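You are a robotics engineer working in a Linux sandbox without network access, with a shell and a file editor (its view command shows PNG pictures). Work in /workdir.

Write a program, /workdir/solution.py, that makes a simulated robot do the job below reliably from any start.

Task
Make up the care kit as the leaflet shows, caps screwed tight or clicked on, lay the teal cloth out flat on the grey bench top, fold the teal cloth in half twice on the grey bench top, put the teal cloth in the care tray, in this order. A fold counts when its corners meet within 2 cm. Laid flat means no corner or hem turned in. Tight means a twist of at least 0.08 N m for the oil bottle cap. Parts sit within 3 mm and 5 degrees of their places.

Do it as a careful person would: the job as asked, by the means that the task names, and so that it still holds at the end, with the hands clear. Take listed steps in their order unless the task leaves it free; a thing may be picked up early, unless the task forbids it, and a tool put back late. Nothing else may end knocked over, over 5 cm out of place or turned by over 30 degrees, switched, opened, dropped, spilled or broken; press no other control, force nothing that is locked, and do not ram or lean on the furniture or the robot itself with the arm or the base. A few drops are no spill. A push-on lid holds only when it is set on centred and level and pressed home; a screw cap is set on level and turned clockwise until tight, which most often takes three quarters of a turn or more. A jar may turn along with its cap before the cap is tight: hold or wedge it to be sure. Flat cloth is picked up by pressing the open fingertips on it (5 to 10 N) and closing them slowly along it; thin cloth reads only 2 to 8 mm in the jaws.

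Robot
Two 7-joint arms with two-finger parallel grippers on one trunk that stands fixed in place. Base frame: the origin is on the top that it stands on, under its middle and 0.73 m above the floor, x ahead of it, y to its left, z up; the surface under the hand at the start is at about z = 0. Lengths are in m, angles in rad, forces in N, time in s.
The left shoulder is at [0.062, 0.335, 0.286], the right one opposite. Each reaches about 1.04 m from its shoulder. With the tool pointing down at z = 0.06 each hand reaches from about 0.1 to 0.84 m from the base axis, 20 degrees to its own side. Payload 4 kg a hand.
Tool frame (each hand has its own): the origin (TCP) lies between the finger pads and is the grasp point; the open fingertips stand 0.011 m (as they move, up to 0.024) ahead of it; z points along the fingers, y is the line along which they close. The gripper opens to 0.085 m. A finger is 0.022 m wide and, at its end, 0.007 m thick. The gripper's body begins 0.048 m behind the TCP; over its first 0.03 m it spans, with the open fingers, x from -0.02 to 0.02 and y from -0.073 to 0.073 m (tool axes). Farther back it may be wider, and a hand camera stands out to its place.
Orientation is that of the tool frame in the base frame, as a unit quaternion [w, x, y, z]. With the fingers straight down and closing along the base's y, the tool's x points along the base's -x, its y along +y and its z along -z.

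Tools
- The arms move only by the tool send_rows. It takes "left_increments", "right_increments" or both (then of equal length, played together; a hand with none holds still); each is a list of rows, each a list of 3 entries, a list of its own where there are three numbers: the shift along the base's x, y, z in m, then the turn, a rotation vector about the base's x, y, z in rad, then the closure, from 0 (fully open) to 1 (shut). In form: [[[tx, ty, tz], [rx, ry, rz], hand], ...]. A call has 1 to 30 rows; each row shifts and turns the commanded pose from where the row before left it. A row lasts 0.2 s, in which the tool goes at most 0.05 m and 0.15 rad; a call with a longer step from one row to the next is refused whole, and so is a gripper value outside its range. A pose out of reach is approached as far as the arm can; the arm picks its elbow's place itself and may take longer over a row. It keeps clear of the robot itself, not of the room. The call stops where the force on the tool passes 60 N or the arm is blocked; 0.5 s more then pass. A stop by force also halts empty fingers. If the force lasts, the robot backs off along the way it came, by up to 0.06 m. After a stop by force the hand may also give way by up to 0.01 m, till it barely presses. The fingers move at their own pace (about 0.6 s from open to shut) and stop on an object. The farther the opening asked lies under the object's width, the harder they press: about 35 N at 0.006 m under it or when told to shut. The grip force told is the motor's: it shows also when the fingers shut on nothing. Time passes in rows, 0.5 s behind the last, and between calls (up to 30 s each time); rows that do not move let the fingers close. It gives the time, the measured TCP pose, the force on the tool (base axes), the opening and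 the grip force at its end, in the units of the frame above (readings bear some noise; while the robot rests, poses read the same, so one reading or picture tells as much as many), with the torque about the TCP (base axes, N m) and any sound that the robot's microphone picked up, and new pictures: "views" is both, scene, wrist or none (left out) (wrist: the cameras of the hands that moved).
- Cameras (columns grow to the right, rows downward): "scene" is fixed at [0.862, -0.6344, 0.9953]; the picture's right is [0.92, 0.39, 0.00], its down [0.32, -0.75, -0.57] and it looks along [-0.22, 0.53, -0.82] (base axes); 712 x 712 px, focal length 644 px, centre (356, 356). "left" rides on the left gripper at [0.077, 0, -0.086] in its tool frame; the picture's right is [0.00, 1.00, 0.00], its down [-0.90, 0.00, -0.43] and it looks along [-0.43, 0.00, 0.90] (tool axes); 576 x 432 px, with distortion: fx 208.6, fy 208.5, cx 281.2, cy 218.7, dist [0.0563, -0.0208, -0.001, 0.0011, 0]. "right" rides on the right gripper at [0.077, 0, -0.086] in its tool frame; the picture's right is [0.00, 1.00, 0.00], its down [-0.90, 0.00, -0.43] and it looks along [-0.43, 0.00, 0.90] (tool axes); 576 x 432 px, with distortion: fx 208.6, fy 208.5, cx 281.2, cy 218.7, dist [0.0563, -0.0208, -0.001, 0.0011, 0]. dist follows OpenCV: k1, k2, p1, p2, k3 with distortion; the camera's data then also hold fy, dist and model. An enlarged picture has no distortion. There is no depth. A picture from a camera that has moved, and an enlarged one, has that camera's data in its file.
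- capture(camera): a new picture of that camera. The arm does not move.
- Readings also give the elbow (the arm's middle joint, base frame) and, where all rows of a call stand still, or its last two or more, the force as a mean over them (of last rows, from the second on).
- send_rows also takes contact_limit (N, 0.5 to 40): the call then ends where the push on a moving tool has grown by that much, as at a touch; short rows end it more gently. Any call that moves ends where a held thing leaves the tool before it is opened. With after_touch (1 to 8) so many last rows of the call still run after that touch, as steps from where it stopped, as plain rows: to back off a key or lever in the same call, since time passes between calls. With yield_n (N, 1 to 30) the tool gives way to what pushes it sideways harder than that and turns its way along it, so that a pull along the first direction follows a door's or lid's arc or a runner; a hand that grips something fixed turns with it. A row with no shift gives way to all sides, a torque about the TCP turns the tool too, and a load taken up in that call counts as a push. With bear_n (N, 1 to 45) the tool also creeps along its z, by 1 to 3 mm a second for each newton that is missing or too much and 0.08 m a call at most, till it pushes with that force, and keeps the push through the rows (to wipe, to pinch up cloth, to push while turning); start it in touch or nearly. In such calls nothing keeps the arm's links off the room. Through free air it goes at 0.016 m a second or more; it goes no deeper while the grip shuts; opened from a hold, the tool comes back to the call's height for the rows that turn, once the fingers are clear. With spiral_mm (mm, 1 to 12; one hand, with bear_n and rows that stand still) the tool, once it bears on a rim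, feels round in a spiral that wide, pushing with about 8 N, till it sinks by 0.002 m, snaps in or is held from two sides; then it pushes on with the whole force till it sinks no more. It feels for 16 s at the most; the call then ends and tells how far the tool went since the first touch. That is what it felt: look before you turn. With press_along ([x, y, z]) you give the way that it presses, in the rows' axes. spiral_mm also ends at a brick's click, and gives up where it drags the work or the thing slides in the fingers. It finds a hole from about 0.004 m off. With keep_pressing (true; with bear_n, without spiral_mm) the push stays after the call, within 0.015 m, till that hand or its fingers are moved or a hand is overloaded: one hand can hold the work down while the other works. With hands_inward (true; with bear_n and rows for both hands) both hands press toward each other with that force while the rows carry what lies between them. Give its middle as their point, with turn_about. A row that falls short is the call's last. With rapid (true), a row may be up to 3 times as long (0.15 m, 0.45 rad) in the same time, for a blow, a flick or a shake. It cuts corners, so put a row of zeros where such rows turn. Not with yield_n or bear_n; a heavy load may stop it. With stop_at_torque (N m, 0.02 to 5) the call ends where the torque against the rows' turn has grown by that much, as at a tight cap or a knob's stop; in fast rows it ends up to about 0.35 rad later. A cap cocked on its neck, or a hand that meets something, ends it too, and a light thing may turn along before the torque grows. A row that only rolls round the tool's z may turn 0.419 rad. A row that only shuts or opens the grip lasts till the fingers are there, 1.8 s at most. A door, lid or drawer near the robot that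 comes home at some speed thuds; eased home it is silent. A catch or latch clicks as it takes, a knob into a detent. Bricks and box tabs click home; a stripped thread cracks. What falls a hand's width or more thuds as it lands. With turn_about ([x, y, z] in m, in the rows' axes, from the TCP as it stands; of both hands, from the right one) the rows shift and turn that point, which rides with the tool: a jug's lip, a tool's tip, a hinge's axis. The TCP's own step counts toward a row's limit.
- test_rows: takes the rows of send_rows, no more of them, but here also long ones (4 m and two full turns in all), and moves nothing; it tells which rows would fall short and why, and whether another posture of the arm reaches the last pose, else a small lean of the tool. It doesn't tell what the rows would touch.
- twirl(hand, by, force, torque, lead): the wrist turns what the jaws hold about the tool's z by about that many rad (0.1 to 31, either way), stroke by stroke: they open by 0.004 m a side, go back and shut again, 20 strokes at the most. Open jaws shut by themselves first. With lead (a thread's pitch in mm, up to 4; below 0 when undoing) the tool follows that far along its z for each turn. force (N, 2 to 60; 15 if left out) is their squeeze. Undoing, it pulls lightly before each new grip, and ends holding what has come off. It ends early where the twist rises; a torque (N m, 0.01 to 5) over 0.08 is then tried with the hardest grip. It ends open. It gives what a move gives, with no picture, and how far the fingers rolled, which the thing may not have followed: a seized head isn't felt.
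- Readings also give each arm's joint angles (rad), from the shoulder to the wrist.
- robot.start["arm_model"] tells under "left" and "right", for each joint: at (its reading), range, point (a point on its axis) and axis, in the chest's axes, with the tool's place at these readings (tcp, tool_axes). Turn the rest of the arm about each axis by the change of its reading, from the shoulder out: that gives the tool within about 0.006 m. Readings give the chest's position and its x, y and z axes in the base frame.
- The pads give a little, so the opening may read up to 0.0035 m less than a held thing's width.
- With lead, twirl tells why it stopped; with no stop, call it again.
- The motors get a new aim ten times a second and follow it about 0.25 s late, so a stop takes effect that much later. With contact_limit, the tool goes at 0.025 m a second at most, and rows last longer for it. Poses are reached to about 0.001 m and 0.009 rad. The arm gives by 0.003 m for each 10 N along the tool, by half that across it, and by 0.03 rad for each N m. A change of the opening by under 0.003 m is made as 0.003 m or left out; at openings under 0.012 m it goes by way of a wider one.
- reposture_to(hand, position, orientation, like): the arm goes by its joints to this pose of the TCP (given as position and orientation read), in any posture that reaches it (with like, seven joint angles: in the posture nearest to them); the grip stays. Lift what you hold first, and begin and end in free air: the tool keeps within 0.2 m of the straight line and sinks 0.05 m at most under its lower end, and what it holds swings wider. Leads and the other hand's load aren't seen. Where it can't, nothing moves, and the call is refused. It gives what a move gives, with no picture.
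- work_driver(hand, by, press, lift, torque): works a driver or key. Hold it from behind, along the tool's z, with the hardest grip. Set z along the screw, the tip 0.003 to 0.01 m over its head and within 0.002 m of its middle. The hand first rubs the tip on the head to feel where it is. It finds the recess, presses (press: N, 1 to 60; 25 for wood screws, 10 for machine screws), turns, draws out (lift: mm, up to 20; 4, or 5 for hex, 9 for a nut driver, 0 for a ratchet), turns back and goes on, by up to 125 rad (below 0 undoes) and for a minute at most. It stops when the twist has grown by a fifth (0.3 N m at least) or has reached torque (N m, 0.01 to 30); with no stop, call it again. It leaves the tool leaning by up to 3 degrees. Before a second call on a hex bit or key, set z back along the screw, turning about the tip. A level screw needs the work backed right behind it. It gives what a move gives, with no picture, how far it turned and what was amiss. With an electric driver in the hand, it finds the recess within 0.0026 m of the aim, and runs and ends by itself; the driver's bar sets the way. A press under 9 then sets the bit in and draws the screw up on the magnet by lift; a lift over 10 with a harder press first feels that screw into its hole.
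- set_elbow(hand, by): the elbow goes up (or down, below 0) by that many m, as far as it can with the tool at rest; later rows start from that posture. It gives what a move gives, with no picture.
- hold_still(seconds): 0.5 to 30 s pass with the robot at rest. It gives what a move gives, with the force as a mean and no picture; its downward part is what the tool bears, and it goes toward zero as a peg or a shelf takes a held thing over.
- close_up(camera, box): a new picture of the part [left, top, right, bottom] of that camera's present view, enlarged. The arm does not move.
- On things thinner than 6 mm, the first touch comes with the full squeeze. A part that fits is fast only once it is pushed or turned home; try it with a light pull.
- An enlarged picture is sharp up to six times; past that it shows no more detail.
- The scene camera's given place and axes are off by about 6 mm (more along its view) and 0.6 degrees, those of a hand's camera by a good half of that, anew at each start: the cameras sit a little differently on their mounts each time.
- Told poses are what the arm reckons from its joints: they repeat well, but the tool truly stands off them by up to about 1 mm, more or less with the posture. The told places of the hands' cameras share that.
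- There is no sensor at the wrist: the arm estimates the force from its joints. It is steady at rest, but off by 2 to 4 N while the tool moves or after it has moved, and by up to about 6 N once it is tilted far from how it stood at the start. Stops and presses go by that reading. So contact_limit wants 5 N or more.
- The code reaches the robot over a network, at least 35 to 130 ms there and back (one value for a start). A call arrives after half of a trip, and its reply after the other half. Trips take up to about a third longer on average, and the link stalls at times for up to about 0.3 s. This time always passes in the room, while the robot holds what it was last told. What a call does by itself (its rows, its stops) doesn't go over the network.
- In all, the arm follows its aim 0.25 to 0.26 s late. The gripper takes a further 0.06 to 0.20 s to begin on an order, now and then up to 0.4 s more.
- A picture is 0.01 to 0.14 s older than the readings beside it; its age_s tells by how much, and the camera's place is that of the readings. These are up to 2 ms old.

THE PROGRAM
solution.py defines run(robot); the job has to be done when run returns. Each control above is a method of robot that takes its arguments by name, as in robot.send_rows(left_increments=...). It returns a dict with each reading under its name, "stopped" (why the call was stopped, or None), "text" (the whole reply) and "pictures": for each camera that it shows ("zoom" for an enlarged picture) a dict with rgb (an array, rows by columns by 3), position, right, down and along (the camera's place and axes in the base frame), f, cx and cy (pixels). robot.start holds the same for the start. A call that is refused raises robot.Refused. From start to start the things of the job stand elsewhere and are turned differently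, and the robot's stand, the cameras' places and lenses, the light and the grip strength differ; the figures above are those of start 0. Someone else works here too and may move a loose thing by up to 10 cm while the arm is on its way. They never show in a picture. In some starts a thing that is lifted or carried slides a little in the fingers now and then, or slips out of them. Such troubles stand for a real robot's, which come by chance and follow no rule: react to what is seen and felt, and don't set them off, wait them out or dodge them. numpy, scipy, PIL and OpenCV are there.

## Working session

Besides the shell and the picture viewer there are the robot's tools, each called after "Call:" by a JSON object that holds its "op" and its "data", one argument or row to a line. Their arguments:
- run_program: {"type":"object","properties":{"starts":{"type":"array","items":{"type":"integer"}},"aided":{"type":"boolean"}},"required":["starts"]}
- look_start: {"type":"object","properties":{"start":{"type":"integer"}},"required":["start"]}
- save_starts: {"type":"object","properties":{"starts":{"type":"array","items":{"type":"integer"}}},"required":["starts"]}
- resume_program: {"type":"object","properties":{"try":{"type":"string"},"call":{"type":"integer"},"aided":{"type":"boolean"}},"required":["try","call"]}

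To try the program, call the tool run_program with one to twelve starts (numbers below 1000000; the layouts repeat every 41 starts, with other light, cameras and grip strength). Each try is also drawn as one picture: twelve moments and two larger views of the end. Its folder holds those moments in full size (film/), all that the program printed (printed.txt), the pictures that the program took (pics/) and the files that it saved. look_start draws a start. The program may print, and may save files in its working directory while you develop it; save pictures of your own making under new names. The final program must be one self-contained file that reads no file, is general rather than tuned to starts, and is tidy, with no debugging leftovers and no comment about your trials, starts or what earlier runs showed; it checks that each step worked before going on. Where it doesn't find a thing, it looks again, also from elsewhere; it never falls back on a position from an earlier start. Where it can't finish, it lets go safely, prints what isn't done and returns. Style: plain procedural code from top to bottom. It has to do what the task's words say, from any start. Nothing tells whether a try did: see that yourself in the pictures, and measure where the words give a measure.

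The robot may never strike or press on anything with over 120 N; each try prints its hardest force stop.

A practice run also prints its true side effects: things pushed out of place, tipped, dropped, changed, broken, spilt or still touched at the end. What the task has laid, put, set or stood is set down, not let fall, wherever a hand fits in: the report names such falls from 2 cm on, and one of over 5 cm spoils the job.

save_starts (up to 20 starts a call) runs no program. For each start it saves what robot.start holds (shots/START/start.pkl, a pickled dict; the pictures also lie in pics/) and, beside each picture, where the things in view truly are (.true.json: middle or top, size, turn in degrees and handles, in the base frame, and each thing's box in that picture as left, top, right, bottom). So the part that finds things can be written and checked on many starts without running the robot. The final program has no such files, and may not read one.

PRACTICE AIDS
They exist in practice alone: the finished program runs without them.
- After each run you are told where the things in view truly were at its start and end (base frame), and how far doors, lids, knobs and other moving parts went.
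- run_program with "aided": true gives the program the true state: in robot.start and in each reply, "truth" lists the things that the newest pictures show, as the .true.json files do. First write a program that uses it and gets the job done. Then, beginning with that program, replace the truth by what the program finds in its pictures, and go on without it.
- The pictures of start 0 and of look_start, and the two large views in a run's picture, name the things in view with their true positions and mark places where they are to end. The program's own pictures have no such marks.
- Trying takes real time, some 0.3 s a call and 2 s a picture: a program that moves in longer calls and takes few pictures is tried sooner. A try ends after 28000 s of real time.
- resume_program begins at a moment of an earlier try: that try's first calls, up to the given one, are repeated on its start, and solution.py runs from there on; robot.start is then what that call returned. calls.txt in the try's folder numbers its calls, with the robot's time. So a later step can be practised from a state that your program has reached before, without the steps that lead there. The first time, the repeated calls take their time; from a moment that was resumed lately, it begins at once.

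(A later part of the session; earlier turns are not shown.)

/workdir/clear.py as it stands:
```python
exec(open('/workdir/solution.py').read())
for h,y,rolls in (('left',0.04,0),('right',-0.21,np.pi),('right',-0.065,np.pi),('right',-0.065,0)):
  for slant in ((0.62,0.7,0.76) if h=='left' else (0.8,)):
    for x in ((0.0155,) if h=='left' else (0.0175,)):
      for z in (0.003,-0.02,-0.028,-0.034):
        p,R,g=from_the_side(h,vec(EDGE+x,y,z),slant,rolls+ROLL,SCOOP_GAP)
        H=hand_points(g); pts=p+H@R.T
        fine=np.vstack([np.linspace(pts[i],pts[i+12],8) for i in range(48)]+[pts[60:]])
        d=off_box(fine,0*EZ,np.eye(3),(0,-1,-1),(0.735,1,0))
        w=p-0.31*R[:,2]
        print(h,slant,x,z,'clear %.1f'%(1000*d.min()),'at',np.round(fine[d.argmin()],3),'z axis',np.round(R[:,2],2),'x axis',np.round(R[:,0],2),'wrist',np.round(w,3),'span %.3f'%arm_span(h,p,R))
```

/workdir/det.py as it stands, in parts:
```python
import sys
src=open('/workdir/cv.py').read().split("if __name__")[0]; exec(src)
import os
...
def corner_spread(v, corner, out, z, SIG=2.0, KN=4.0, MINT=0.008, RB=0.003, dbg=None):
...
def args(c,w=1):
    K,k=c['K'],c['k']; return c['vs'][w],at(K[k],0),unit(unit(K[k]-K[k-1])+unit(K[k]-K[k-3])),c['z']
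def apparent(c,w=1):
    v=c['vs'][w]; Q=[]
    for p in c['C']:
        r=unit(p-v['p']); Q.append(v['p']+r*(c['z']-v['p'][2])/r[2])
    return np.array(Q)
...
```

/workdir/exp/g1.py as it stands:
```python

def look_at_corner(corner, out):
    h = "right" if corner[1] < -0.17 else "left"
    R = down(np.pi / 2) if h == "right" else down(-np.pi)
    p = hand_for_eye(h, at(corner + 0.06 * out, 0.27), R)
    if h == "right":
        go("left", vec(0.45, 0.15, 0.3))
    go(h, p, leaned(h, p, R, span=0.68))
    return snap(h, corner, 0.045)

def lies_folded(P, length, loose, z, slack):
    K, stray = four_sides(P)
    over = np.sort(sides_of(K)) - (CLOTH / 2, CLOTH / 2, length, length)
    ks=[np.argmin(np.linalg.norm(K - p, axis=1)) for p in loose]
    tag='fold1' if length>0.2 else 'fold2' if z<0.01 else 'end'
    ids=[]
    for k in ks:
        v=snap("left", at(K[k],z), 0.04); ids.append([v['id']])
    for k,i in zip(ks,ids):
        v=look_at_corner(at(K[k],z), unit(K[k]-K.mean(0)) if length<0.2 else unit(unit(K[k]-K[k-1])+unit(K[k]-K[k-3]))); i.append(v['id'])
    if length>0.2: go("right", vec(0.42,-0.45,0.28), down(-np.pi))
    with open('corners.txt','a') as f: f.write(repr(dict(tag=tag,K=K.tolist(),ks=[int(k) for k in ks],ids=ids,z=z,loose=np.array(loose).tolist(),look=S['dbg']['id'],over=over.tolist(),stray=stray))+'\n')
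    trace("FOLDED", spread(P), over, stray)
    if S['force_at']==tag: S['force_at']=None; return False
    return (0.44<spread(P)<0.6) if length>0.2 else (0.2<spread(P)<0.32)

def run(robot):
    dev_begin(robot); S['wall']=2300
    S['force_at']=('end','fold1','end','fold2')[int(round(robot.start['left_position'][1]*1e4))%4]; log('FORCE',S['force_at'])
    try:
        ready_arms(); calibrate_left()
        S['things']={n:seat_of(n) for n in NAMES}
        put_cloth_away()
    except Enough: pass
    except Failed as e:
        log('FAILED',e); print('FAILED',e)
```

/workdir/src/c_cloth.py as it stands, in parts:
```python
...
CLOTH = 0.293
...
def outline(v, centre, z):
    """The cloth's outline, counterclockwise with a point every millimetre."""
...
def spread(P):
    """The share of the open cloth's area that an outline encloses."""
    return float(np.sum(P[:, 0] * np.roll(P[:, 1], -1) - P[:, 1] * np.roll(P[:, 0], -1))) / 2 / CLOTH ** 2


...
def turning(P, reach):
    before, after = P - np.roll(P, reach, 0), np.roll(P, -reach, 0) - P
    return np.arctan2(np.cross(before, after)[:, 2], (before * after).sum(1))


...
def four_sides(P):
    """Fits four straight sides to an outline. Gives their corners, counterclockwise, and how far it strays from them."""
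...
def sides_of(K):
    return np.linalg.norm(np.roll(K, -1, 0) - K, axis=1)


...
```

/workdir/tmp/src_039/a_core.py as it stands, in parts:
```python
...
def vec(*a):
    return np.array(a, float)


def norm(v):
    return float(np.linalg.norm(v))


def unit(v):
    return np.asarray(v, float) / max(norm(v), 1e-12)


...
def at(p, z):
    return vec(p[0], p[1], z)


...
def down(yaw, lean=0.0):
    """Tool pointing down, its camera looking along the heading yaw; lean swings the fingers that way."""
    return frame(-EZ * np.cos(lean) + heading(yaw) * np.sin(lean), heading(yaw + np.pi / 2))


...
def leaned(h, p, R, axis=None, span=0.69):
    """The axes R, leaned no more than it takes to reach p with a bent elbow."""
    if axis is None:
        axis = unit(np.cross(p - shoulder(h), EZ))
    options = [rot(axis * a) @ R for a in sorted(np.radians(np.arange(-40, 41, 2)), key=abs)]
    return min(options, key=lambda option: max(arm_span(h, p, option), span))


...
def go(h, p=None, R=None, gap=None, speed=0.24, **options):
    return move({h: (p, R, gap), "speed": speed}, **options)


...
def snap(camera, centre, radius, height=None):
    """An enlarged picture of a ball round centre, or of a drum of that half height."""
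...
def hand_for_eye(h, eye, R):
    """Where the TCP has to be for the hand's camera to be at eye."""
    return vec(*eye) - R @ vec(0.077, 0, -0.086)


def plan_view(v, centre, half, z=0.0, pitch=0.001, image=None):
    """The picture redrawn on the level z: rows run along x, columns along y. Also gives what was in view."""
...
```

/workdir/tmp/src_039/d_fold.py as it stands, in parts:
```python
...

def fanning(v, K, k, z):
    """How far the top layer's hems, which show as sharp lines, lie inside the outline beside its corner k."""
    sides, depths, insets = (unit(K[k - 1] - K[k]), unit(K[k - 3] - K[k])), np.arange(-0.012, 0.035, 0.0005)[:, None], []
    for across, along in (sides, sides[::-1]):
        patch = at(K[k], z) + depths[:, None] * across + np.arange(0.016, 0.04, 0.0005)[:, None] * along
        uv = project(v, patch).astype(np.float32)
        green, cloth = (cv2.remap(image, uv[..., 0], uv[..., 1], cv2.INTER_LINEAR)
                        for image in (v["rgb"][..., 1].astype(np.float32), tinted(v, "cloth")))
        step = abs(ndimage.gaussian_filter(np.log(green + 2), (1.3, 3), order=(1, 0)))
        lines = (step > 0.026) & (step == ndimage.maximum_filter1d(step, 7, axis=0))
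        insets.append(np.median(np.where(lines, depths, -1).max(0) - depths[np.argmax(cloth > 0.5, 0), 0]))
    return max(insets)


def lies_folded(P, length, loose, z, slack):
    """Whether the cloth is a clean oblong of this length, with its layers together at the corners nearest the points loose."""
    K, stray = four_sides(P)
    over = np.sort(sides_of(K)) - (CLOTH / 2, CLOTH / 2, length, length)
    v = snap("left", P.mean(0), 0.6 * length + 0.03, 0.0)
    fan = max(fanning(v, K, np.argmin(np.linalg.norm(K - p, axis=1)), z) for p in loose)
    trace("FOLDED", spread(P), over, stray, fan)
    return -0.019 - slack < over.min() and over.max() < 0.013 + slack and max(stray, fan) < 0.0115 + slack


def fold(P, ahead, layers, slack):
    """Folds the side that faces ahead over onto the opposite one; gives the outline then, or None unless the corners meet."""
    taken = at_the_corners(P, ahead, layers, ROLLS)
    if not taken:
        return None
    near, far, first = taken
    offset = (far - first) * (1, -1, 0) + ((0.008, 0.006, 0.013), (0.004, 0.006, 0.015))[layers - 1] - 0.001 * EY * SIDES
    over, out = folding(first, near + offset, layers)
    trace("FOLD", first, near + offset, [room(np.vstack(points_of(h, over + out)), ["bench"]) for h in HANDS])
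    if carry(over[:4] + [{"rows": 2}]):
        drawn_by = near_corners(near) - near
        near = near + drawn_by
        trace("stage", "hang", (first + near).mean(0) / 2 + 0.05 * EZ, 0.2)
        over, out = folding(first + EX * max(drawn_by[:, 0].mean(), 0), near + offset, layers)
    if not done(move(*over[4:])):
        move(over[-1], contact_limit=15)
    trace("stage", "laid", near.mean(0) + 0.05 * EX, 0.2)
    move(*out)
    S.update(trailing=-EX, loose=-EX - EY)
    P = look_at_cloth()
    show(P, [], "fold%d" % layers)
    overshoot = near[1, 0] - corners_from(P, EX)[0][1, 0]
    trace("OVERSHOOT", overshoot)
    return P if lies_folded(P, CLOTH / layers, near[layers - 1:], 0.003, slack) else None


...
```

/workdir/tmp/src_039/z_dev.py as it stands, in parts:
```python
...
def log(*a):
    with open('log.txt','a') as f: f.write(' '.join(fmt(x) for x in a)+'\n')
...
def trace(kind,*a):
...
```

```bash
cd /workdir && sed -i "s/((0.62,0.7,0.76) if h=='left'/((0.62,) if h=='left'/; s/((0.0155,) if h=='left' else (0.0175,))/((0.0155,0.018,0.0205) if h=='left' else (0.0175,0.02))/; s/(0.003,-0.02,-0.028,-0.034)/(-0.012,-0.02,-0.028,-0.033)/" clear.py && python3 clear.py | cut -c1-150; cat dec4.py; python3 dec4.py 039 | head -60
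```

```text
left 0.62 0.0155 -0.012 clear 6.0 at [0.739 0.098 0.005] z axis [ 0.06 -0.58 -0.81] x axis [ 0.98 -0.13  0.16] wrist [0.729 0.207 0.272] span 0.680
left 0.62 0.0155 -0.02 clear 2.9 at [ 0.738  0.098 -0.004] z axis [ 0.08 -0.58 -0.81] x axis [ 0.98 -0.12  0.18] wrist [0.722 0.206 0.263] span 0.674
left 0.62 0.0155 -0.028 clear 0.9 at [0.735 0.064 0.001] z axis [ 0.1  -0.58 -0.81] x axis [ 0.98 -0.1   0.2 ] wrist [0.716 0.206 0.255] span 0.668
left 0.62 0.0155 -0.033 clear -2.1 at [ 0.732 -0.008 -0.002] z axis [ 0.11 -0.58 -0.81] x axis [ 0.97 -0.1   0.2 ] wrist [0.712 0.206 0.249] span 0.66
left 0.62 0.018 -0.012 clear 7.4 at [0.741 0.098 0.005] z axis [ 0.07 -0.58 -0.81] x axis [ 0.98 -0.12  0.17] wrist [0.728 0.206 0.272] span 0.680
left 0.62 0.018 -0.02 clear 4.9 at [ 0.74   0.097 -0.004] z axis [ 0.09 -0.58 -0.81] x axis [ 0.98 -0.11  0.19] wrist [0.722 0.206 0.263] span 0.673
left 0.62 0.018 -0.028 clear 2.7 at [0.737 0.066 0.002] z axis [ 0.1  -0.58 -0.81] x axis [ 0.98 -0.1   0.2 ] wrist [0.718 0.206 0.255] span 0.671
left 0.62 0.018 -0.033 clear -0.7 at [ 0.734 -0.007 -0.001] z axis [ 0.11 -0.58 -0.81] x axis [ 0.97 -0.1   0.2 ] wrist [0.715 0.206 0.249] span 0.668
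left 0.62 0.0205 -0.012 clear 9.0 at [0.743 0.098 0.004] z axis [ 0.08 -0.58 -0.81] x axis [ 0.98 -0.12  0.18] wrist [0.727 0.206 0.271] span 0.679
left 0.62 0.0205 -0.02 clear 6.9 at [ 0.742  0.097 -0.004] z axis [ 0.1  -0.58 -0.81] x axis [ 0.98 -0.1   0.2 ] wrist [0.721 0.206 0.263] span 0.673
left 0.62 0.0205 -0.028 clear 3.5 at [ 0.737 -0.008  0.003] z axis [ 0.11 -0.58 -0.81] x axis [ 0.97 -0.1   0.2 ] wrist [0.717 0.206 0.254] span 0.670
left 0.62 0.0205 -0.033 clear 0.5 at [0.735 0.068 0.   ] z axis [ 0.12 -0.58 -0.81] x axis [ 0.97 -0.09  0.21] wrist [0.714 0.205 0.249] span 0.667
right 0.8 0.0175 -0.012 clear 8.2 at [ 0.743 -0.27  -0.005] z axis [ 0.01  0.72 -0.7 ] x axis [-0.98 -0.13 -0.15] wrist [ 0.747 -0.425  0.238] span 0.
right 0.8 0.0175 -0.02 clear 7.7 at [ 0.741 -0.24   0.005] z axis [ 0.01  0.72 -0.7 ] x axis [-0.98 -0.13 -0.15] wrist [ 0.747 -0.425  0.23 ] span 0.6
right 0.8 0.0175 -0.028 clear 2.7 at [ 0.737 -0.246  0.001] z axis [ 0.01  0.72 -0.7 ] x axis [-0.98 -0.13 -0.15] wrist [ 0.747 -0.425  0.222] span 0.
right 0.8 0.0175 -0.033 clear 0.9 at [ 0.736 -0.247 -0.003] z axis [ 0.02  0.72 -0.7 ] x axis [-0.98 -0.12 -0.16] wrist [ 0.744 -0.425  0.217] span 0.
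right 0.8 0.02 -0.012 clear 10.2 at [ 0.745 -0.27  -0.005] z axis [ 0.02  0.72 -0.7 ] x axis [-0.98 -0.12 -0.16] wrist [ 0.746 -0.425  0.238] span 0.6
right 0.8 0.02 -0.02 clear 9.2 at [ 0.742 -0.242  0.006] z axis [ 0.02  0.72 -0.7 ] x axis [-0.98 -0.12 -0.16] wrist [ 0.746 -0.425  0.23 ] span 0.695
right 0.8 0.02 -0.028 clear 4.1 at [ 0.738 -0.247  0.002] z axis [ 0.02  0.72 -0.7 ] x axis [-0.98 -0.12 -0.16] wrist [ 0.746 -0.425  0.222] span 0.69
right 0.8 0.02 -0.033 clear 3.4 at [ 0.738 -0.247 -0.003] z axis [ 0.02  0.72 -0.7 ] x axis [-0.98 -0.12 -0.16] wrist [ 0.746 -0.425  0.217] span 0.69
right 0.8 0.0175 -0.012 clear 8.7 at [ 0.744 -0.125 -0.005] z axis [ 0.    0.72 -0.7 ] x axis [-0.98 -0.14 -0.14] wrist [ 0.751 -0.28   0.238] span 0.
right 0.8 0.0175 -0.02 clear 8.0 at [ 0.741 -0.095  0.005] z axis [ 0.    0.72 -0.7 ] x axis [-0.98 -0.14 -0.14] wrist [ 0.751 -0.28   0.23 ] span 0.6
right 0.8 0.0175 -0.028 clear 3.1 at [ 0.738 -0.101  0.002] z axis [ 0.    0.72 -0.7 ] x axis [-0.98 -0.14 -0.14] wrist [ 0.751 -0.28   0.222] span 0.
right 0.8 0.0175 -0.033 clear 1.9 at [ 0.737 -0.102 -0.002] z axis [ 0.    0.72 -0.7 ] x axis [-0.98 -0.14 -0.14] wrist [ 0.751 -0.28   0.217] span 0.
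right 0.8 0.02 -0.012 clear 11.2 at [ 0.746 -0.125 -0.005] z axis [ 0.    0.72 -0.7 ] x axis [-0.98 -0.14 -0.14] wrist [ 0.753 -0.28   0.238] span 0.6
right 0.8 0.02 -0.02 clear 9.6 at [ 0.742 -0.097  0.006] z axis [ 0.01  0.72 -0.7 ] x axis [-0.98 -0.13 -0.15] wrist [ 0.75 -0.28  0.23] span 0.694
right 0.8 0.02 -0.028 clear 4.6 at [ 0.739 -0.102  0.002] z axis [ 0.01  0.72 -0.7 ] x axis [-0.98 -0.13 -0.15] wrist [ 0.75  -0.28   0.222] span 0.69
right 0.8 0.02 -0.033 clear 3.9 at [ 0.739 -0.102 -0.003] z axis [ 0.01  0.72 -0.7 ] x axis [-0.98 -0.13 -0.15] wrist [ 0.75  -0.28   0.217] span 0.69
right 0.8 0.0175 -0.012 clear 8.7 at [ 0.744 -0.125 -0.005] z axis [ 0.    0.72 -0.7 ] x axis [0.98 0.14 0.14] wrist [ 0.751 -0.28   0.238] span 0.694
right 0.8 0.0175 -0.02 clear 8.0 at [ 0.741 -0.095  0.005] z axis [ 0.    0.72 -0.7 ] x axis [0.98 0.14 0.14] wrist [ 0.751 -0.28   0.23 ] span 0.695
right 0.8 0.0175 -0.028 clear 3.1 at [ 0.738 -0.101  0.002] z axis [ 0.    0.72 -0.7 ] x axis [0.98 0.14 0.14] wrist [ 0.751 -0.28   0.222] span 0.695
right 0.8 0.0175 -0.033 clear 1.9 at [ 0.737 -0.102 -0.002] z axis [ 0.    0.72 -0.7 ] x axis [0.98 0.14 0.14] wrist [ 0.751 -0.28   0.217] span 0.696
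right 0.8 0.02 -0.012 clear 11.2 at [ 0.746 -0.125 -0.005] z axis [ 0.    0.72 -0.7 ] x axis [0.98 0.14 0.14] wrist [ 0.753 -0.28   0.238] span 0.696
right 0.8 0.02 -0.02 clear 9.6 at [ 0.742 -0.097  0.006] z axis [ 0.01  0.72 -0.7 ] x axis [0.98 0.13 0.15] wrist [ 0.75 -0.28  0.23] span 0.694
right 0.8 0.02 -0.028 clear 4.6 at [ 0.739 -0.102  0.002] z axis [ 0.01  0.72 -0.7 ] x axis [0.98 0.13 0.15] wrist [ 0.75  -0.28   0.222] span 0.694
right 0.8 0.02 -0.033 clear 3.9 at [ 0.739 -0.102 -0.003] z axis [ 0.01  0.72 -0.7 ] x axis [0.98 0.13 0.15] wrist [ 0.75  -0.28   0.217] span 0.695
import sys,re,glob,numpy as np
def tup(s): return np.array(eval(s[s.index('(('):s.index('))')+2].replace(') (','),(').replace(' ',',')),float)
def arrs(l): return [np.array(eval(x)) for x in re.findall(r'\[\[.*?\]\]',l)]
def f(a): return '('+' '.join('%3d'%x for x in np.round(a))+')'
R={0:[],1:[]}
for run in sys.argv[1:]:
  for d in sorted(glob.glob('/workdir/runs/%s_start*'%run),key=lambda d:int(d.split('start')[1])):
    L=open(d+'/log.txt').read().split('\n'); st={}
    for l in L:
        if l.startswith('TRUTH'):
            t=l.split()[2]; C=1000*tup(l)
            if t=='flat': st={'flat':C,'slid':C}
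            if t.startswith('slid'): st['slid']=C
            if t=='fold1' and 'laid' in st and 'near' in st:
                H=st['hang']; o=np.argsort(H[:,2]); bot,top=o[:2],o[2:]
                top=top[np.argsort(-H[top,1])]; bot=bot[np.argsort(-H[bot,1])]
                for k in (0,1):
                    a,b=top[k],bot[k]; F=st['flat']; Sd=st['slid']
                    grip=st['clamped'][a]-1000*st['first'][k]; fin=C[a]-C[b]
                    s='%s %3s c%d flat len %3d wid %3d z %2d | slid len %3d over %2d z %3d dy %3d seen %2d used %2d| grip%s drag %3d fin%s %2d'%(run,d.split('start')[1],a,np.linalg.norm(F[a]-F[b]),np.linalg.norm(F[top[0]]-F[top[1]]),F[a,2],np.linalg.norm((Sd[a]-Sd[b])[:2]),Sd[a,0]-739,Sd[a,2],Sd[a,1]-1000*st['first'][k][1],0,1000*st['far0'][k,0]-739,f(grip),(st['laid'][b]-H[b])[0],f(fin),np.linalg.norm(fin))
                    R[k].append((Sd[a,2],s))
        elif l.startswith('STAGE'): st[l.split()[1]]=tup(l)
        elif l.startswith('FOLD '): st['first']=arrs(l)[0]
        elif l.startswith('EDGE'): st['near0'],st['far0']=arrs(l)[:2]
        elif l.startswith('NEAR'): st['near']=arrs(l)[0]
for k in (0,1):
    print('side',k)
    for _,s in sorted(R[k]): print(s.replace(' seen  0',''))
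side 0
039  82 c1 flat len 292 wid 292 z  1 | slid len 279 over  9 z -15 dy  21 used 16| grip( -6   5   4) drag  -1 fin( 16  -8  10) 20
039  93 c0 flat len 287 wid 290 z  3 | slid len 277 over  9 z -14 dy  19 used 15| grip( -4  -2  -2) drag  -2 fin( 20 -12  20) 30
039  91 c1 flat len 294 wid 292 z  1 | slid len 284 over 12 z -13 dy  15 used 18| grip( -2  10   7) drag  -4 fin( 13   0  10) 16
039  95 c2 flat len 287 wid 293 z  1 | slid len 278 over 10 z -12 dy  25 used 16| grip( -2   1   7) drag -10 fin( 10  -8  15) 19
039 108 c0 flat len 290 wid 295 z  3 | slid len 286 over 17 z -12 dy  22 used 19| grip(  0   2   5) drag  -8 fin( 11  -5  11) 16
039  93 c0 flat len 293 wid 290 z  3 | slid len 284 over 11 z -11 dy  21 used 15| grip(  0   7  13) drag  -7 fin( 43  -4  17) 46
039  84 c2 flat len 293 wid 291 z  1 | slid len 290 over 16 z -10 dy  21 used 15| grip(  6  11  24) drag  -1 fin( -4   7   5)  9
039  85 c2 flat len 291 wid 292 z  1 | slid len 287 over 13 z -10 dy  20 used 15| grip( -2   0   3) drag  -2 fin( -2   0  13) 13
039 109 c3 flat len 295 wid 293 z  1 | slid len 292 over 18 z  -9 dy  18 used 19| grip(  0  14  23) drag -13 fin( 15   6   3) 16
039  88 c1 flat len 290 wid 295 z  1 | slid len 287 over 18 z  -8 dy  19 used 15| grip(  6  -2   1) drag  -1 fin( -3   2   0)  3
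039  91 c2 flat len 296 wid 284 z  1 | slid len 292 over 18 z  -8 dy  18 used 18| grip(  2  12  21) drag  -4 fin(  5   6   2)  8
039 109 c2 flat len 292 wid 295 z  1 | slid len 293 over 18 z  -8 dy  21 used 14| grip(  4   9  23) drag  -3 fin( -4   4   3)  6
039  88 c1 flat len 296 wid 293 z  1 | slid len 294 over 18 z  -7 dy  17 used 18| grip(  2  12  19) drag  -4 fin(  6   0   2)  6
039  87 c3 flat len 290 wid 294 z  1 | slid len 286 over 18 z  -6 dy  17 used 18| grip(  4   7  14) drag  -3 fin( 11  -2   3) 11
039 106 c2 flat len 295 wid 296 z  1 | slid len 292 over 18 z  -6 dy  22 used 19| grip(  6   6  20) drag  -4 fin(  8   3   0)  8
039  82 c3 flat len 288 wid 293 z  2 | slid len 291 over 18 z  -5 dy  19 used 14| grip(  0  10  16) drag  -6 fin(  3  -2   6)  7
039  84 c3 flat len 291 wid 293 z  1 | slid len 289 over 17 z  -4 dy  20 used 15| grip(  4  12  18) drag -10 fin( 11   4   5) 12
039  95 c1 flat len 290 wid 296 z  4 | slid len 284 over 17 z  -4 dy  23 used 20| grip(  6   4   7) drag  -1 fin(  9  -2   0)  9
039 101 c3 flat len 293 wid 290 z  1 | slid len 292 over 15 z  -4 dy  20 used 15| grip( -6  14  19) drag -10 fin( 17  10   2) 19
039 101 c2 flat len 285 wid 293 z  1 | slid len 291 over 18 z   0 dy  19 used 19| grip(  0  13  20) drag   0 fin( -1  -1   0)  1
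039  87 c1 flat len 292 wid 292 z  8 | slid len 291 over 16 z   8 dy  16 used 17| grip(  6   6  12) drag  -4 fin(  8  -5   1)  9
side 1
039 106 c1 flat len 289 wid 296 z  1 | slid len 273 over  7 z -21 dy -14 used 16| grip( -8  -4   3) drag  -1 fin( 12  21  10) 26
039 108 c1 flat len 292 wid 295 z  1 | slid len 284 over 16 z -19 dy -18 used 16| grip(  2 -12  15) drag   1 fin( -1   6   8) 10
039  82 c2 flat len 294 wid 293 z  1 | slid len 286 over 15 z -17 dy -21 used 17| grip( -2 -14   8) drag   0 fin(  1   7  12) 13
039  88 c0 flat len 296 wid 295 z  1 | slid len 286 over 13 z -15 dy -18 used 16| grip(  2 -16  17) drag   0 fin( -4   7  12) 14
039  95 c3 flat len 293 wid 293 z  1 | slid len 287 over 15 z -13 dy -17 used 19| grip(  0 -11  17) drag   0 fin( -1   6   7)  9
039  88 c0 flat len 291 wid 293 z  1 | slid len 288 over 15 z -12 dy -21 used 16| grip(  2 -16  20) drag   0 fin( -3   6   8) 10
039  91 c3 flat len 290 wid 284 z  1 | slid len 288 over 18 z -10 dy -18 used 16| grip(  2 -13  15) drag  -1 fin(  3   4   9) 10
039  93 c1 flat len 294 wid 290 z  1 | slid len 290 over 17 z -10 dy -18 used 17| grip(  0 -11  12) drag   0 fin( -4  13   3) 13
039 101 c2 flat len 295 wid 290 z  1 | slid len 293 over 17 z  -7 dy -21 used 18| grip( -4 -19  18) drag   2 fin(  4   6   1)  7
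039  87 c0 flat len 288 wid 294 z  1 | slid len 289 over 21 z  -4 dy -24 used 18| grip(  2 -19  23) drag   0 fin(  4   1  17) 17
039  84 c0 flat len 295 wid 293 z  1 | slid len 294 over 20 z  -3 dy -22 used 18| grip(  0 -16  16) drag   1 fin(  0   1   4)  4
039  93 c1 flat len 289 wid 290 z  1 | slid len 291 over 20 z  -2 dy -20 used 17| grip(  2 -16  16) drag  -9 fin( 43   6  25) 50
039  84 c1 flat len 292 wid 291 z  2 | slid len 293 over 21 z  -1 dy -18 used 19| grip( -2 -15  14) drag  -6 fin( -7   4  -5)  9
039  91 c2 flat len 292 wid 292 z  1 | slid len 296 over 21 z  -1 dy -22 used 21| grip( -2 -17  17) drag   0 fin( -2   7   7) 10
039  95 c0 flat len 294 wid 296 z  7 | slid len 296 over 20 z  -1 dy -19 used 18| grip( -4 -19  18) drag   0 fin(  5  -3   0)  5
039  82 c2 flat len 289 wid 292 z  7 | slid len 294 over 22 z   0 dy -19 used 19| grip(  2 -15  17) drag  -1 fin(  2   2   1)  3
039  85 c1 flat len 283 wid 292 z 10 | slid len 289 over 22 z   1 dy -16 used 21| grip(  2 -11  13) drag  -1 fin(-14  12  -6) 19
039 101 c3 flat len 290 wid 293 z  2 | slid len 292 over 14 z   3 dy -22 used 16| grip( -8 -18  15) drag  -1 fin(  8   1   3)  8
039 109 c1 flat len 291 wid 295 z  3 | slid len 293 over 19 z   3 dy -19 used 20| grip( -4 -17  16) drag  -2 fin( -8   9   0) 12
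039 109 c0 flat len 284 wid 293 z  7 | slid len 287 over 19 z   4 dy -22 used 19| grip( -4 -18  18) drag   2 fin( -3   5   6)  8
039  87 c0 flat len 286 wid 292 z 11 | slid len 292 over 21 z   8 dy -23 used 22| grip(-12 -23  20) drag   0 fin( 20  -2   2) 20
```

```bash
cd /workdir && cat lay3.py; python3 lay3.py 039 | cut -c1-200; python3 lay3.py 037 038 | tail -12 | cut -c1-200; grep -n "0.013), (\|offset =" tmp/src_03[5-9]/d_fold.py
```

```text
import sys,re,glob,numpy as np
def tup(s): return np.array(eval(s[s.index('(('):s.index('))')+2].replace(') (','),(').replace(' ',',')),float)
def f(a): return '('+' '.join('%3d'%x for x in np.round(a))+')'
rows={}
for run in sys.argv[1:]:
  for d in sorted(glob.glob('/workdir/runs/%s_start*'%run),key=lambda d:int(d.split('start')[1])):
    L=open(d+'/log.txt').read().split('\n'); ev=[]
    for l in L:
        if l.startswith('TRUTH'): ev.append((l.split()[2],1000*tup(l)))
        elif l.startswith('STAGE'): ev.append((l.split()[1],tup(l)))
        elif l.startswith('WAYSIN'): ev.append(('way',float(re.search(r'\) (\S+)',l).group(1))))
    for i,(t,C) in enumerate(ev):
        if t!='fold1': continue
        H=[c for n,c in ev[:i] if n=='hang'][-1]; o=np.argsort(H[:,2]); bot,top=o[:2],o[2:]
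        top=top[np.argsort(-H[top,1])]; bot=bot[np.argsort(-H[bot,1])]
        lay=[bot[0],top[0],top[1],bot[1]]   # layers 1..4 from the bottom
        rest=ev[i+1:]; names=[n for n,_ in rest]
        if 'flat' in names: rest=rest[:names.index('flat')]; names=names[:len(rest)]
        if 'fold2' not in names: continue
        e1=C[top[0]]-C[bot[0]]; e2=C[top[1]]-C[bot[1]]
        # u outward across fold 1, v outward along it
        out={'f1':np.array([[-e1[0],e1[1]],[-e2[0],-e2[1]]])}
        F=rest[names.index('fold2')][1][lay]; out['f2']=np.column_stack([-F[:,1],-F[:,0],F[:,2]])
        k=names.index('fold2')
        if 'end' in names:
            k2=names.index('end'); seg=rest[k:k2+1]; a=[c for n,c in seg if n=='way'][-1]; w=np.array([np.cos(a),np.sin(a)]); r=np.array([w[1],-w[0]])
            for n in ('slid4','clamped'):
                X=[c for m,c in seg if m==n][-1][lay]; out[n]=np.column_stack([X[:,0],-X[:,1],X[:,2]])
            for n in ('laid','end'):
                X=[c for m,c in seg if m==n][-1][lay]; out[n]=np.column_stack([X[:,:2]@w,X[:,:2]@r,X[:,2]])
        s='%s %2s e(2-1)%s e(3-4)%s'%(run,d.split('start')[1],f(out['f1'][0]),f(out['f1'][1]))
        for n in ('f2','clamped','end'):
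            if n in out:
                X=out[n]-np.r_[out[n][0,:2],0]; mx=max(np.linalg.norm(a-b) for a in X for b in X)
                s+=' |%s u%s v%s %d'%(n[:2],f(X[1:,0]),f(X[1:,1]),mx)
                if mx<55: rows.setdefault(n,[]).append((out['f1'],X,out))
        print(s)
np.set_printoptions(precision=1,suppress=True,linewidth=200)
R=rows['f2']
A=np.array([[*(X[1,:2]-e[0]),*(X[2,:2]-X[3,:2]-e[1]),*((X[2,:2]+X[3,:2]-X[1,:2])/2)] for e,X,_ in R])
print('fold2: d(2-1) u v, d(3-4) u v, top pair - bottom pair u v\n',A.mean(0),A.std(0))
for a,b in (('f2','slid4'),('slid4','clamped'),('clamped','laid'),('laid','end'),('f2','end')):
    D=np.array([(o[b]-o[a])[:,:2]-(o[b]-o[a])[:,:2].mean(0) for _,_,o in rows['end']])
    print(a,b,len(D),'u',D[:,:,0].mean(0),D[:,:,0].std(0),'v',D[:,:,1].mean(0),D[:,:,1].std(0))
039 82 e(2-1)( -3  -2) e(3-4)( -1  -7) |f2 u( -2   2  -6) v( -4   2   6) 10
039 82 e(2-1)(-16  -8) e(3-4)( -2  -2) |f2 u( -2  -4  -5) v(  2   8   8) 13 |cl u( -1  -4  -4) v(  5   9  10) 14 |en u(  0  -1   1) v(  1   3   2) 9
039 84 e(2-1)(  4   7) e(3-4)(  7  -4) |f2 u(  3   5   0) v(  3   9   9) 11
039 84 e(2-1)(-11   4) e(3-4)(  0  -1) |f2 u(-15  -9 -11) v(  6   9   5) 16 |cl u(-15  -9  -9) v( 10  12  10) 18 |en u(-18 -14 -12) v( 10  14   7) 20
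039 85 e(2-1)(  2   0) e(3-4)( 14 -12) |f2 u(  0  -6 -13) v(  7  -1  -7) 19
039 87 e(2-1)(-11  -2) e(3-4)( -4  -1) |f2 u(-16 -16 -14) v( -1   0   2) 27
039 87 e(2-1)( -8  -5) e(3-4)(-20   2) |f2 u( -6 -21  -3) v( -6   4   4) 22 |cl u( -7 -22   4) v( -1  26   5) 35 |en u( -6 -24   9) v( -6  14  -5) 45
039 88 e(2-1)( -6   0) e(3-4)(  3  -6) |f2 u( -6  -6  -9) v(  0   2   2) 10 |cl u( -4  -4  -5) v(  2   5   5) 9 |en u( -4  -6  -4) v(  1   2   1) 8
039 91 e(2-1)(-13   0) e(3-4)(  2  -7) |f2 u(-13  -2  -8) v(  8   5   7) 16 |cl u(-14  -5  -6) v( 13  11   9) 21 |en u( -6  -1  -1) v( 12  11   8) 14
039 91 e(2-1)( -5   6) e(3-4)( -3  -4) |f2 u( -5   0 -10) v(  3  15   9) 19 |cl u(  9  12   7) v( 14  25  20) 38 |en u( 11  18  15) v( 18  27  16) 33
039 93 e(2-1)(-43  -4) e(3-4)(-43  -6) |f2 u(-50 -108  -8) v(  4 -14   8) 108
039 95 e(2-1)( -9  -2) e(3-4)( -5   3) |f2 u( -9  -1   4) v( -1  11  10) 19
039 95 e(2-1)(-10  -8) e(3-4)(  1  -6) |f2 u( -7  -7  -9) v( -2  -1   1) 18 |cl u( -8  -9  -7) v(  6   7   8) 13 |en u( -8  -8  -7) v(  5   6   6) 17
039 101 e(2-1)(-17  10) e(3-4)( -4  -6) |f2 u(-21   9   4) v(  9   3  11) 30 |cl u(-21  10   4) v( 12   6  11) 31 |en u(-20  10   6) v(  5   3   7) 29
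039 101 e(2-1)(  1  -1) e(3-4)( -8  -1) |f2 u(  2 -19  -2) v( -3   4  -8) 22
039 106 e(2-1)( -8   3) e(3-4)(-12 -21) |f2 u( -8 -14 -11) v(  2  -8   6) 23 |cl u(-10 -18  -8) v(  4  -1  10) 21 |en u(-13 -21  -9) v(  1  -7   0) 22
039 108 e(2-1)(-11  -5) e(3-4)(  1  -6) |f2 u( -7  -4  -6) v( -4   2  10) 15
039 109 e(2-1)(-15   6) e(3-4)(  3  -5) |f2 u(-19  -1 -12) v(  7   0   0) 20 |cl u(-19  -1  -9) v( 10   5   7) 21 |en u(-21  -4 -12) v(  4  -6 -13) 21
fold2: d(2-1) u v, d(3-4) u v, top pair - bottom pair u v
 [ 0.3  1.4  2.6  4.3 -2.2  3.3] [4.2 3.9 5.6 5.4 6.6 4.9]
f2 slid4 10 u [-3.   0.5  0.6  1.9] [1.5 1.7 1.5 2.5] v [-0.7  0.2  0.2  0.1] [0.9 0.5 0.3 0.9]
slid4 clamped 10 u [ 1.5 -0.7 -1.5  0.7] [2.6 1.5 2.3 3.3] v [-3.2  0.5  2.6  0.1] [1.7 1.5 4.2 2.6]
clamped laid 10 u [ 1.  -0.4 -1.3  0.7] [0.8 0.7 1.2 0.6] v [ 0.8  0.7 -0.4 -1.1] [1.6 0.6 1.3 0.8]
laid end 10 u [-1.6  0.3  0.7  0.6] [2.7 1.7 2.  1.8] v [ 2.4  0.  -0.1 -2.3] [4.  2.1 2.5 3.1]
f2 end 10 u [-2.  -0.3 -1.6  3.9] [4.7 1.5 2.4 3.2] v [-0.6  1.4  2.4 -3.2] [3.9 2.1 2.9 3. ]
038 60 e(2-1)( -9  11) e(3-4)(  0 -10) |f2 u( -8 -10 -11) v(  9   3   3) 12
038 65 e(2-1)( -5   6) e(3-4)( -9  -4) |f2 u( -4 -13  -1) v(  3   0  -2) 13 |cl u( -5 -13   1) v(  4   3   1) 14 |en u( -5 -15   0) v(  4   4  -8) 18
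038 65 e(2-1)(-21   0) e(3-4)( -6  -8) |f2 u(-23  -6 -12) v( -3  -2 -14) 23 |cl u(-17  -4 -10) v(  7   6  -2) 18 |en u(-14   3  -1) v(  3  -1 -21) 27
038 67 e(2-1)( -8   2) e(3-4)( -6 -10) |f2 u(-10 -22  -8) v(  0   3   9) 22 |cl u(-10 -21  -3) v(  6  10  14) 23 |en u(-16 -30  -8) v(  1   2  10) 30
038 67 e(2-1)( -6  10) e(3-4)(  4  -9) |f2 u( -7   2  -4) v(  8  21  26) 26
fold2: d(2-1) u v, d(3-4) u v, top pair - bottom pair u v
 [ 0.7 -1.   1.9  5.8 -1.7  3.4] [2.9 2.5 3.7 4.8 4.8 7.3]
f2 slid4 19 u [-3.  -0.4  0.3  3.1] [1.8 1.4 1.4 1.7] v [ 0.2  0.7  0.4 -1.2] [1.1 0.8 0.8 1.6]
slid4 clamped 19 u [ 1.4  0.2 -1.1 -0.5] [1.5 1.4 1.5 1.4] v [-3.   0.3  0.7  2.1] [2.1 1.4 1.8 2. ]
clamped laid 19 u [ 0.9 -0.5 -0.3 -0.1] [0.8 0.6 0.7 1.1] v [ 0.8  0.5 -0.4 -0.9] [0.9 0.8 1.  0.7]
laid end 19 u [-0.1  0.2 -0.6  0.5] [3.8 1.6 2.3 2.3] v [ 2.6  1.   0.2 -3.8] [2.3 2.4 2.1 3.5]
f2 end 19 u [-0.7 -0.6 -1.7  3. ] [3.4 1.8 2.1 2.7] v [ 0.6  2.4  0.8 -3.9] [1.5 2.  1.6 2.9]
tmp/src_035/d_fold.py:195:        offset = (far - first) * (1, -1, 0) + vec(T["short"], 0, T["land"] + 0.002 * layers) - 0.001 * EY * SIDES
tmp/src_036/d_fold.py:195:        offset = (far - first) * (1, -1, 0) + vec(T["short"], 0.004, T["land"] + 0.002 * layers) - 0.001 * EY * SIDES
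tmp/src_037/d_fold.py:198:        offset = (far - first) * (1, -1, 0) + ((0.008, 0.008, 0.013), (0.0045, 0.006, 0.015))[layers - 1] - 0.001 * EY * SIDES
tmp/src_038/d_fold.py:222:    offset = (far - first) * (1, -1, 0) + ((0.008, 0.008, 0.013), (0.006, 0.006, 0.015))[layers - 1] - 0.001 * EY * SIDES
tmp/src_039/d_fold.py:226:    offset = (far - first) * (1, -1, 0) + ((0.008, 0.006, 0.013), (0.004, 0.006, 0.015))[layers - 1] - 0.001 * EY * SIDES
```

```bash
cd /workdir && for d in runs/03[89]_start*; do grep "^TRUTH.* \(stowed\|end\) " $d/log.txt | python3 -c "
import sys,numpy as np
def tup(s): return np.array(eval(s[s.index('(('):s.index('))')+2].replace(') (','),(').replace(' ',',')),float)
o=[]
for l in sys.stdin:
    C=1000*tup(l); D=C[:,None]-C
    o.append('%s 3D %2d 2D %2d dz %2d'%(l.split()[2],np.linalg.norm(D,axis=2).max(),np.linalg.norm(D[...,:2],axis=2).max(),np.ptp(C[:,2])))
if o: print('$d'[5:],' | '.join(o))
"; done; grep -h "^END.*teal" runs/038_start*/log.txt | head -3 | cut -c1-600
```

```text
038_start41 stowed 3D 16 2D 14 dz 10 | end 3D 14 2D 14 dz  6 | stowed 3D  7 2D  7 dz  2 | end 3D  7 2D  7 dz  1
038_start47 stowed 3D 26 2D 25 dz 19 | end 3D 25 2D 25 dz 11
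038_start48 stowed 3D 13 2D 12 dz  7 | end 3D 13 2D 12 dz  6
038_start49 stowed 3D 19 2D 16 dz 13 | end 3D 18 2D 16 dz 12
038_start50 stowed 3D 25 2D 25 dz  5 | end 3D 23 2D 23 dz  2
038_start52 stowed 3D 21 2D 21 dz 16 | end 3D 23 2D 23 dz 12
038_start54 stowed 3D 15 2D 14 dz  6 | end 3D 14 2D 14 dz  2
038_start65 stowed 3D 22 2D 22 dz  5 | end 3D 18 2D 18 dz  3 | stowed 3D 24 2D 24 dz 12 | end 3D 27 2D 27 dz 10
038_start67 stowed 3D 27 2D 27 dz 18 | end 3D 30 2D 30 dz  9
039_start101 stowed 3D 29 2D 29 dz  3 | end 3D 29 2D 29 dz  0
039_start106 stowed 3D 20 2D 20 dz 18 | end 3D 22 2D 21 dz 14
039_start109 stowed 3D 22 2D 21 dz 12 | end 3D 21 2D 21 dz 10
039_start82 stowed 3D 10 2D  3 dz 10 | end 3D  9 2D  3 dz  9
039_start84 stowed 3D 20 2D 20 dz  9 | end 3D 20 2D 20 dz  8
039_start87 stowed 3D 41 2D 37 dz 31 | end 3D 45 2D 38 dz 31
039_start88 stowed 3D 10 2D  6 dz 10 | end 3D  8 2D  6 dz  8
039_start91 stowed 3D 15 2D 12 dz 12 | end 3D 14 2D 13 dz  8 | stowed 3D 31 2D 31 dz 20 | end 3D 33 2D 33 dz 11
039_start95 stowed 3D 18 2D 10 dz 16 | end 3D 17 2D 10 dz 15
END {name:teal cloth centre:(0.597 0.271 0.012) corners:((0.516 0.214 0.028) (0.649 0.192 0.008) (0.676 0.333 0.015) (0.534 0.357 0.015)) top_z:0.028 own_corners:((0.65 0.195 0.007) (0.653 0.198 0.008) (0.649 0.192 0.008) (0.649 0.196 0.008)) lies_open:0.25}
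END {name:teal cloth centre:(0.571 0.004 0.021) corners:((0.482 0.106 0.001) (0.596 -0.11 0.022) (0.606 -0.1 0.001) (0.546 0.138 0.023)) top_z:0.061 own_corners:((0.606 -0.1 0.001) (0.588 -0.011 0.002) (0.482 0.106 0.001) (0.61 -0.014 0.035)) lies_open:0.19}
END {name:teal cloth centre:(0.538 -0.239 0.013) corners:((0.463 -0.159 0.018) (0.506 -0.33 0.001) (0.593 -0.298 0.006) (0.588 -0.137 0.001)) top_z:0.044 own_corners:((0.563 -0.33 0.003) (0.506 -0.135 0.023) (0.559 -0.142 0.001) (0.555 -0.282 0.001)) lies_open:0.26}
```

```bash
cd /workdir && python3 - <<'EOF'
import re
s=open('src/d_fold.py').read()
a=s.index('def fanning('); b=s.index('def fold(P')
s=s[:a]+'''def look_at_corner(corner, out):
    """An enlarged picture of a corner of the cloth, from above and a little outside it."""
    h = "right" if corner[1] < -0.17 else "left"
    R = down(np.pi / 2 if h == "right" else -np.pi)
    p = hand_for_eye(h, at(corner + 0.06 * out, 0.27), R)
    if h == "right":
        go("left", vec(0.45, 0.15, 0.3))
    go(h, p, leaned(h, p, R, span=0.68))
    v = snap(h, corner - 0.018 * out, 0.045)
    if h == "right":
        go(h, *RIGHT_REST)
    return v


def sharp_lines(light, cloth):
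    """Where a picture of cloth has lines too sharp and too long for its weave or its shading."""
    steep = np.hypot(*[ndimage.gaussian_filter(light, 2, order) - ndimage.gaussian_filter(light, 6, order) for order in ((1, 0), (0, 1))])
    limit = max(0.004, 4 * np.median(steep[cloth]))
    lines, count = ndimage.label(steep > 0.6 * limit)
    kept = (ndimage.maximum(steep, lines, np.arange(count + 1)) > limit) & (np.bincount(lines.ravel()) > 60)
    return kept[lines]


def fanning(v, corner, out):
    """How far the layers' corners lie apart: that of the top layer, which its hems fence in, and those in the outline."""
    centre, pitch = corner - 0.018 * out, 0.00025
    rgb, seen = plan_view(v, centre, 0.05, corner[2], pitch, v["rgb"].astype(np.float32))
    places = (np.stack([*np.indices(seen.shape), 0 * seen], -1) + vec(0.5, 0.5, 0)) * pitch + centre - vec(0.05, 0.05, 0)
    red, green, _ = cv2.split(np.log(cv2.GaussianBlur(rgb, (0, 0), 2) + 1))
    cloth = ndimage.binary_fill_holes(seen & (red - green < np.percentile((red - green)[seen], (10, 90)) @ (0.55, 0.45)))
    plain = ndimage.distance_transform_edt(cloth & ~sharp_lines(np.log(rgb[..., 1] + 4), ndimage.binary_erosion(cloth, iterations=20)))
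    patches, _ = ndimage.label(plain * pitch > 0.003)
    inner = patches[(np.linalg.norm(places - corner + 0.05 * out, axis=2) < 0.02) & (patches > 0)]
    if not len(inner):
        return np.inf
    top = places[patches == np.bincount(inner).argmax()]
    rim = max(cv2.findContours(cloth.astype(np.uint8), cv2.RETR_EXTERNAL, cv2.CHAIN_APPROX_NONE)[0], key=cv2.contourArea)[:, 0]
    P = places[rim[:, 1], rim[:, 0]]
    turn = turning(P, 12) * np.sign(spread(P)) * ndimage.binary_erosion(seen, iterations=14)[rim[:, 1], rim[:, 0]]
    pointed = (turn == ndimage.maximum_filter1d(turn, 25, mode="wrap")) & (turn > 0.9) & (np.linalg.norm(P - corner, axis=1) < 0.04)
    corners = np.vstack([P[pointed], P[np.argmax(P @ out)], top[np.argmax(top @ out)] + 0.0056 * out])
    trace("fan", v, corner, out)
    return np.linalg.norm(corners[:, None] - corners, axis=2).max()


def lies_folded(P, length, loose, z, slack):
    """Whether the cloth is a clean oblong of this length, with its layers together at the corners nearest the points loose."""
    K, stray = four_sides(P)
    over = np.sort(sides_of(K)) - (CLOTH / 2, CLOTH / 2, length, length)
    trace("FOLDED", spread(P), over, stray)
    if over.min() < -0.0145 - slack or over.max() > 0.0095 + slack or stray > 0.0095 + slack:
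        return False
    for p in loose:
        k = np.argmin(np.linalg.norm(K - p, axis=1))
        corner, out = at(K[k], z), unit(unit(K[k] - K[k - 1]) + unit(K[k] - K[k - 3]))
        fan = fanning(look_at_corner(corner, out), corner, out)
        trace("FAN", fan)
        if fan > 0.015 + slack:
            return False
    return True


'''+s[b:]
open('src/d_fold.py','w').write(s)
EOF
cat > det3.py <<'EOF'
import sys; sys.argv=['x','fold1']
exec(open('det.py').read().rsplit("if __name__",1)[0])
new=open('src/d_fold.py').read(); exec(new[new.index('def sharp_lines'):new.index('def lies_folded')].replace('    trace("fan", v, corner, out)\n',''))
R=[]
for c in CS:
    v,corner,out,z=args(c); Q=apparent(c); ap=1000*np.linalg.norm(Q[:,None]-Q,axis=2).max()
    R.append((c['tag'],round(1000*fanning(v,at(corner,z),out)),round(1000*corner_spread(*args(c))),round(ap),round(c['mx']),c['s']))
for t in ('fold1','fold2','end'): print(t,[r[1:] for r in sorted(R) if r[0]==t])
EOF
time python3 det3.py
```

```text
fold1 [(0, 0, 4, 4, '88'), (1, 1, 1, 1, '101'), (1, 1, 7, 9, '84'), (1, 10, 3, 13, '85'), (2, 2, 2, 4, '84'), (2, 2, 5, 6, '109'), (3, 2, 3, 3, '82'), (5, 5, 6, 6, '95'), (7, 6, 5, 7, '82'), (7, 7, 7, 8, '109'), (7, 7, 7, 9, '95'), (7, 7, 7, 10, '108'), (8, 8, 6, 6, '88'), (8, 8, 7, 7, '101'), (8, 8, 8, 10, '88'), (9, 9, 7, 10, '91'), (9, 9, 8, 8, '91'), (9, 9, 8, 10, '91'), (9, 9, 8, 17, '87'), (9, 9, 9, 9, '106'), (9, 9, 10, 9, '87'), (10, 9, 9, 9, '101'), (10, 10, 9, 9, '95'), (10, 11, 9, 9, '84'), (11, 10, 9, 14, '88'), (11, 10, 50, 46, '93'), (13, 13, 12, 12, '109'), (13, 13, 12, 13, '84'), (13, 13, 17, 20, '95'), (13, 14, 12, 12, '87'), (13, 15, 10, 14, '82'), (15, 15, 14, 14, '93'), (17, 17, 21, 20, '82'), (17, 17, 27, 26, '106'), (18, 18, 17, 16, '109'), (18, 18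, 19, 19, '85'), (19, 19, 15, 16, '91'), (19, 19, 20, 20, '101'), (21, 21, 15, 16, '108'), (21, 21, 20, 20, '87'), (25, 25, 53, 50, '93'), (30, 30, 31, 31, '93')]
fold2 [(1, 1, 15, 19, '95'), (4, 4, 16, 16, '91'), (6, 2, 23, 22, '87'), (7, 6, 9, 11, '84'), (9, 9, 30, 31, '101'), (10, 10, 10, 10, '88'), (10, 10, 10, 14, '82'), (11, 11, 11, 11, '82'), (11, 12, 12, 18, '95'), (12, 12, 108, 109, '93'), (13, 13, 13, 16, '108'), (13, 13, 16, 16, '84'), (15, 15, 15, 19, '91'), (16, 16, 17, 24, '106'), (18, 18, 19, 27, '87'), (20, 20, 21, 20, '109'), (22, 22, 22, 22, '101'), (22, 23, 18, 20, '85')]
end [(3, 3, 2, 10, '82'), (8, 8, 6, 9, '88'), (10, 10, 29, 30, '101'), (10, 12, 11, 18, '95'), (11, 10, 13, 14, '91'), (12, 12, 32, 33, '91'), (13, 13, 22, 22, '106'), (19, 19, 21, 21, '84'), (21, 22, 22, 22, '109'), (45, 34, 43, 45, '87')]
real	0m7.922s
user	0m7.181s
sys	0m1.150s
```

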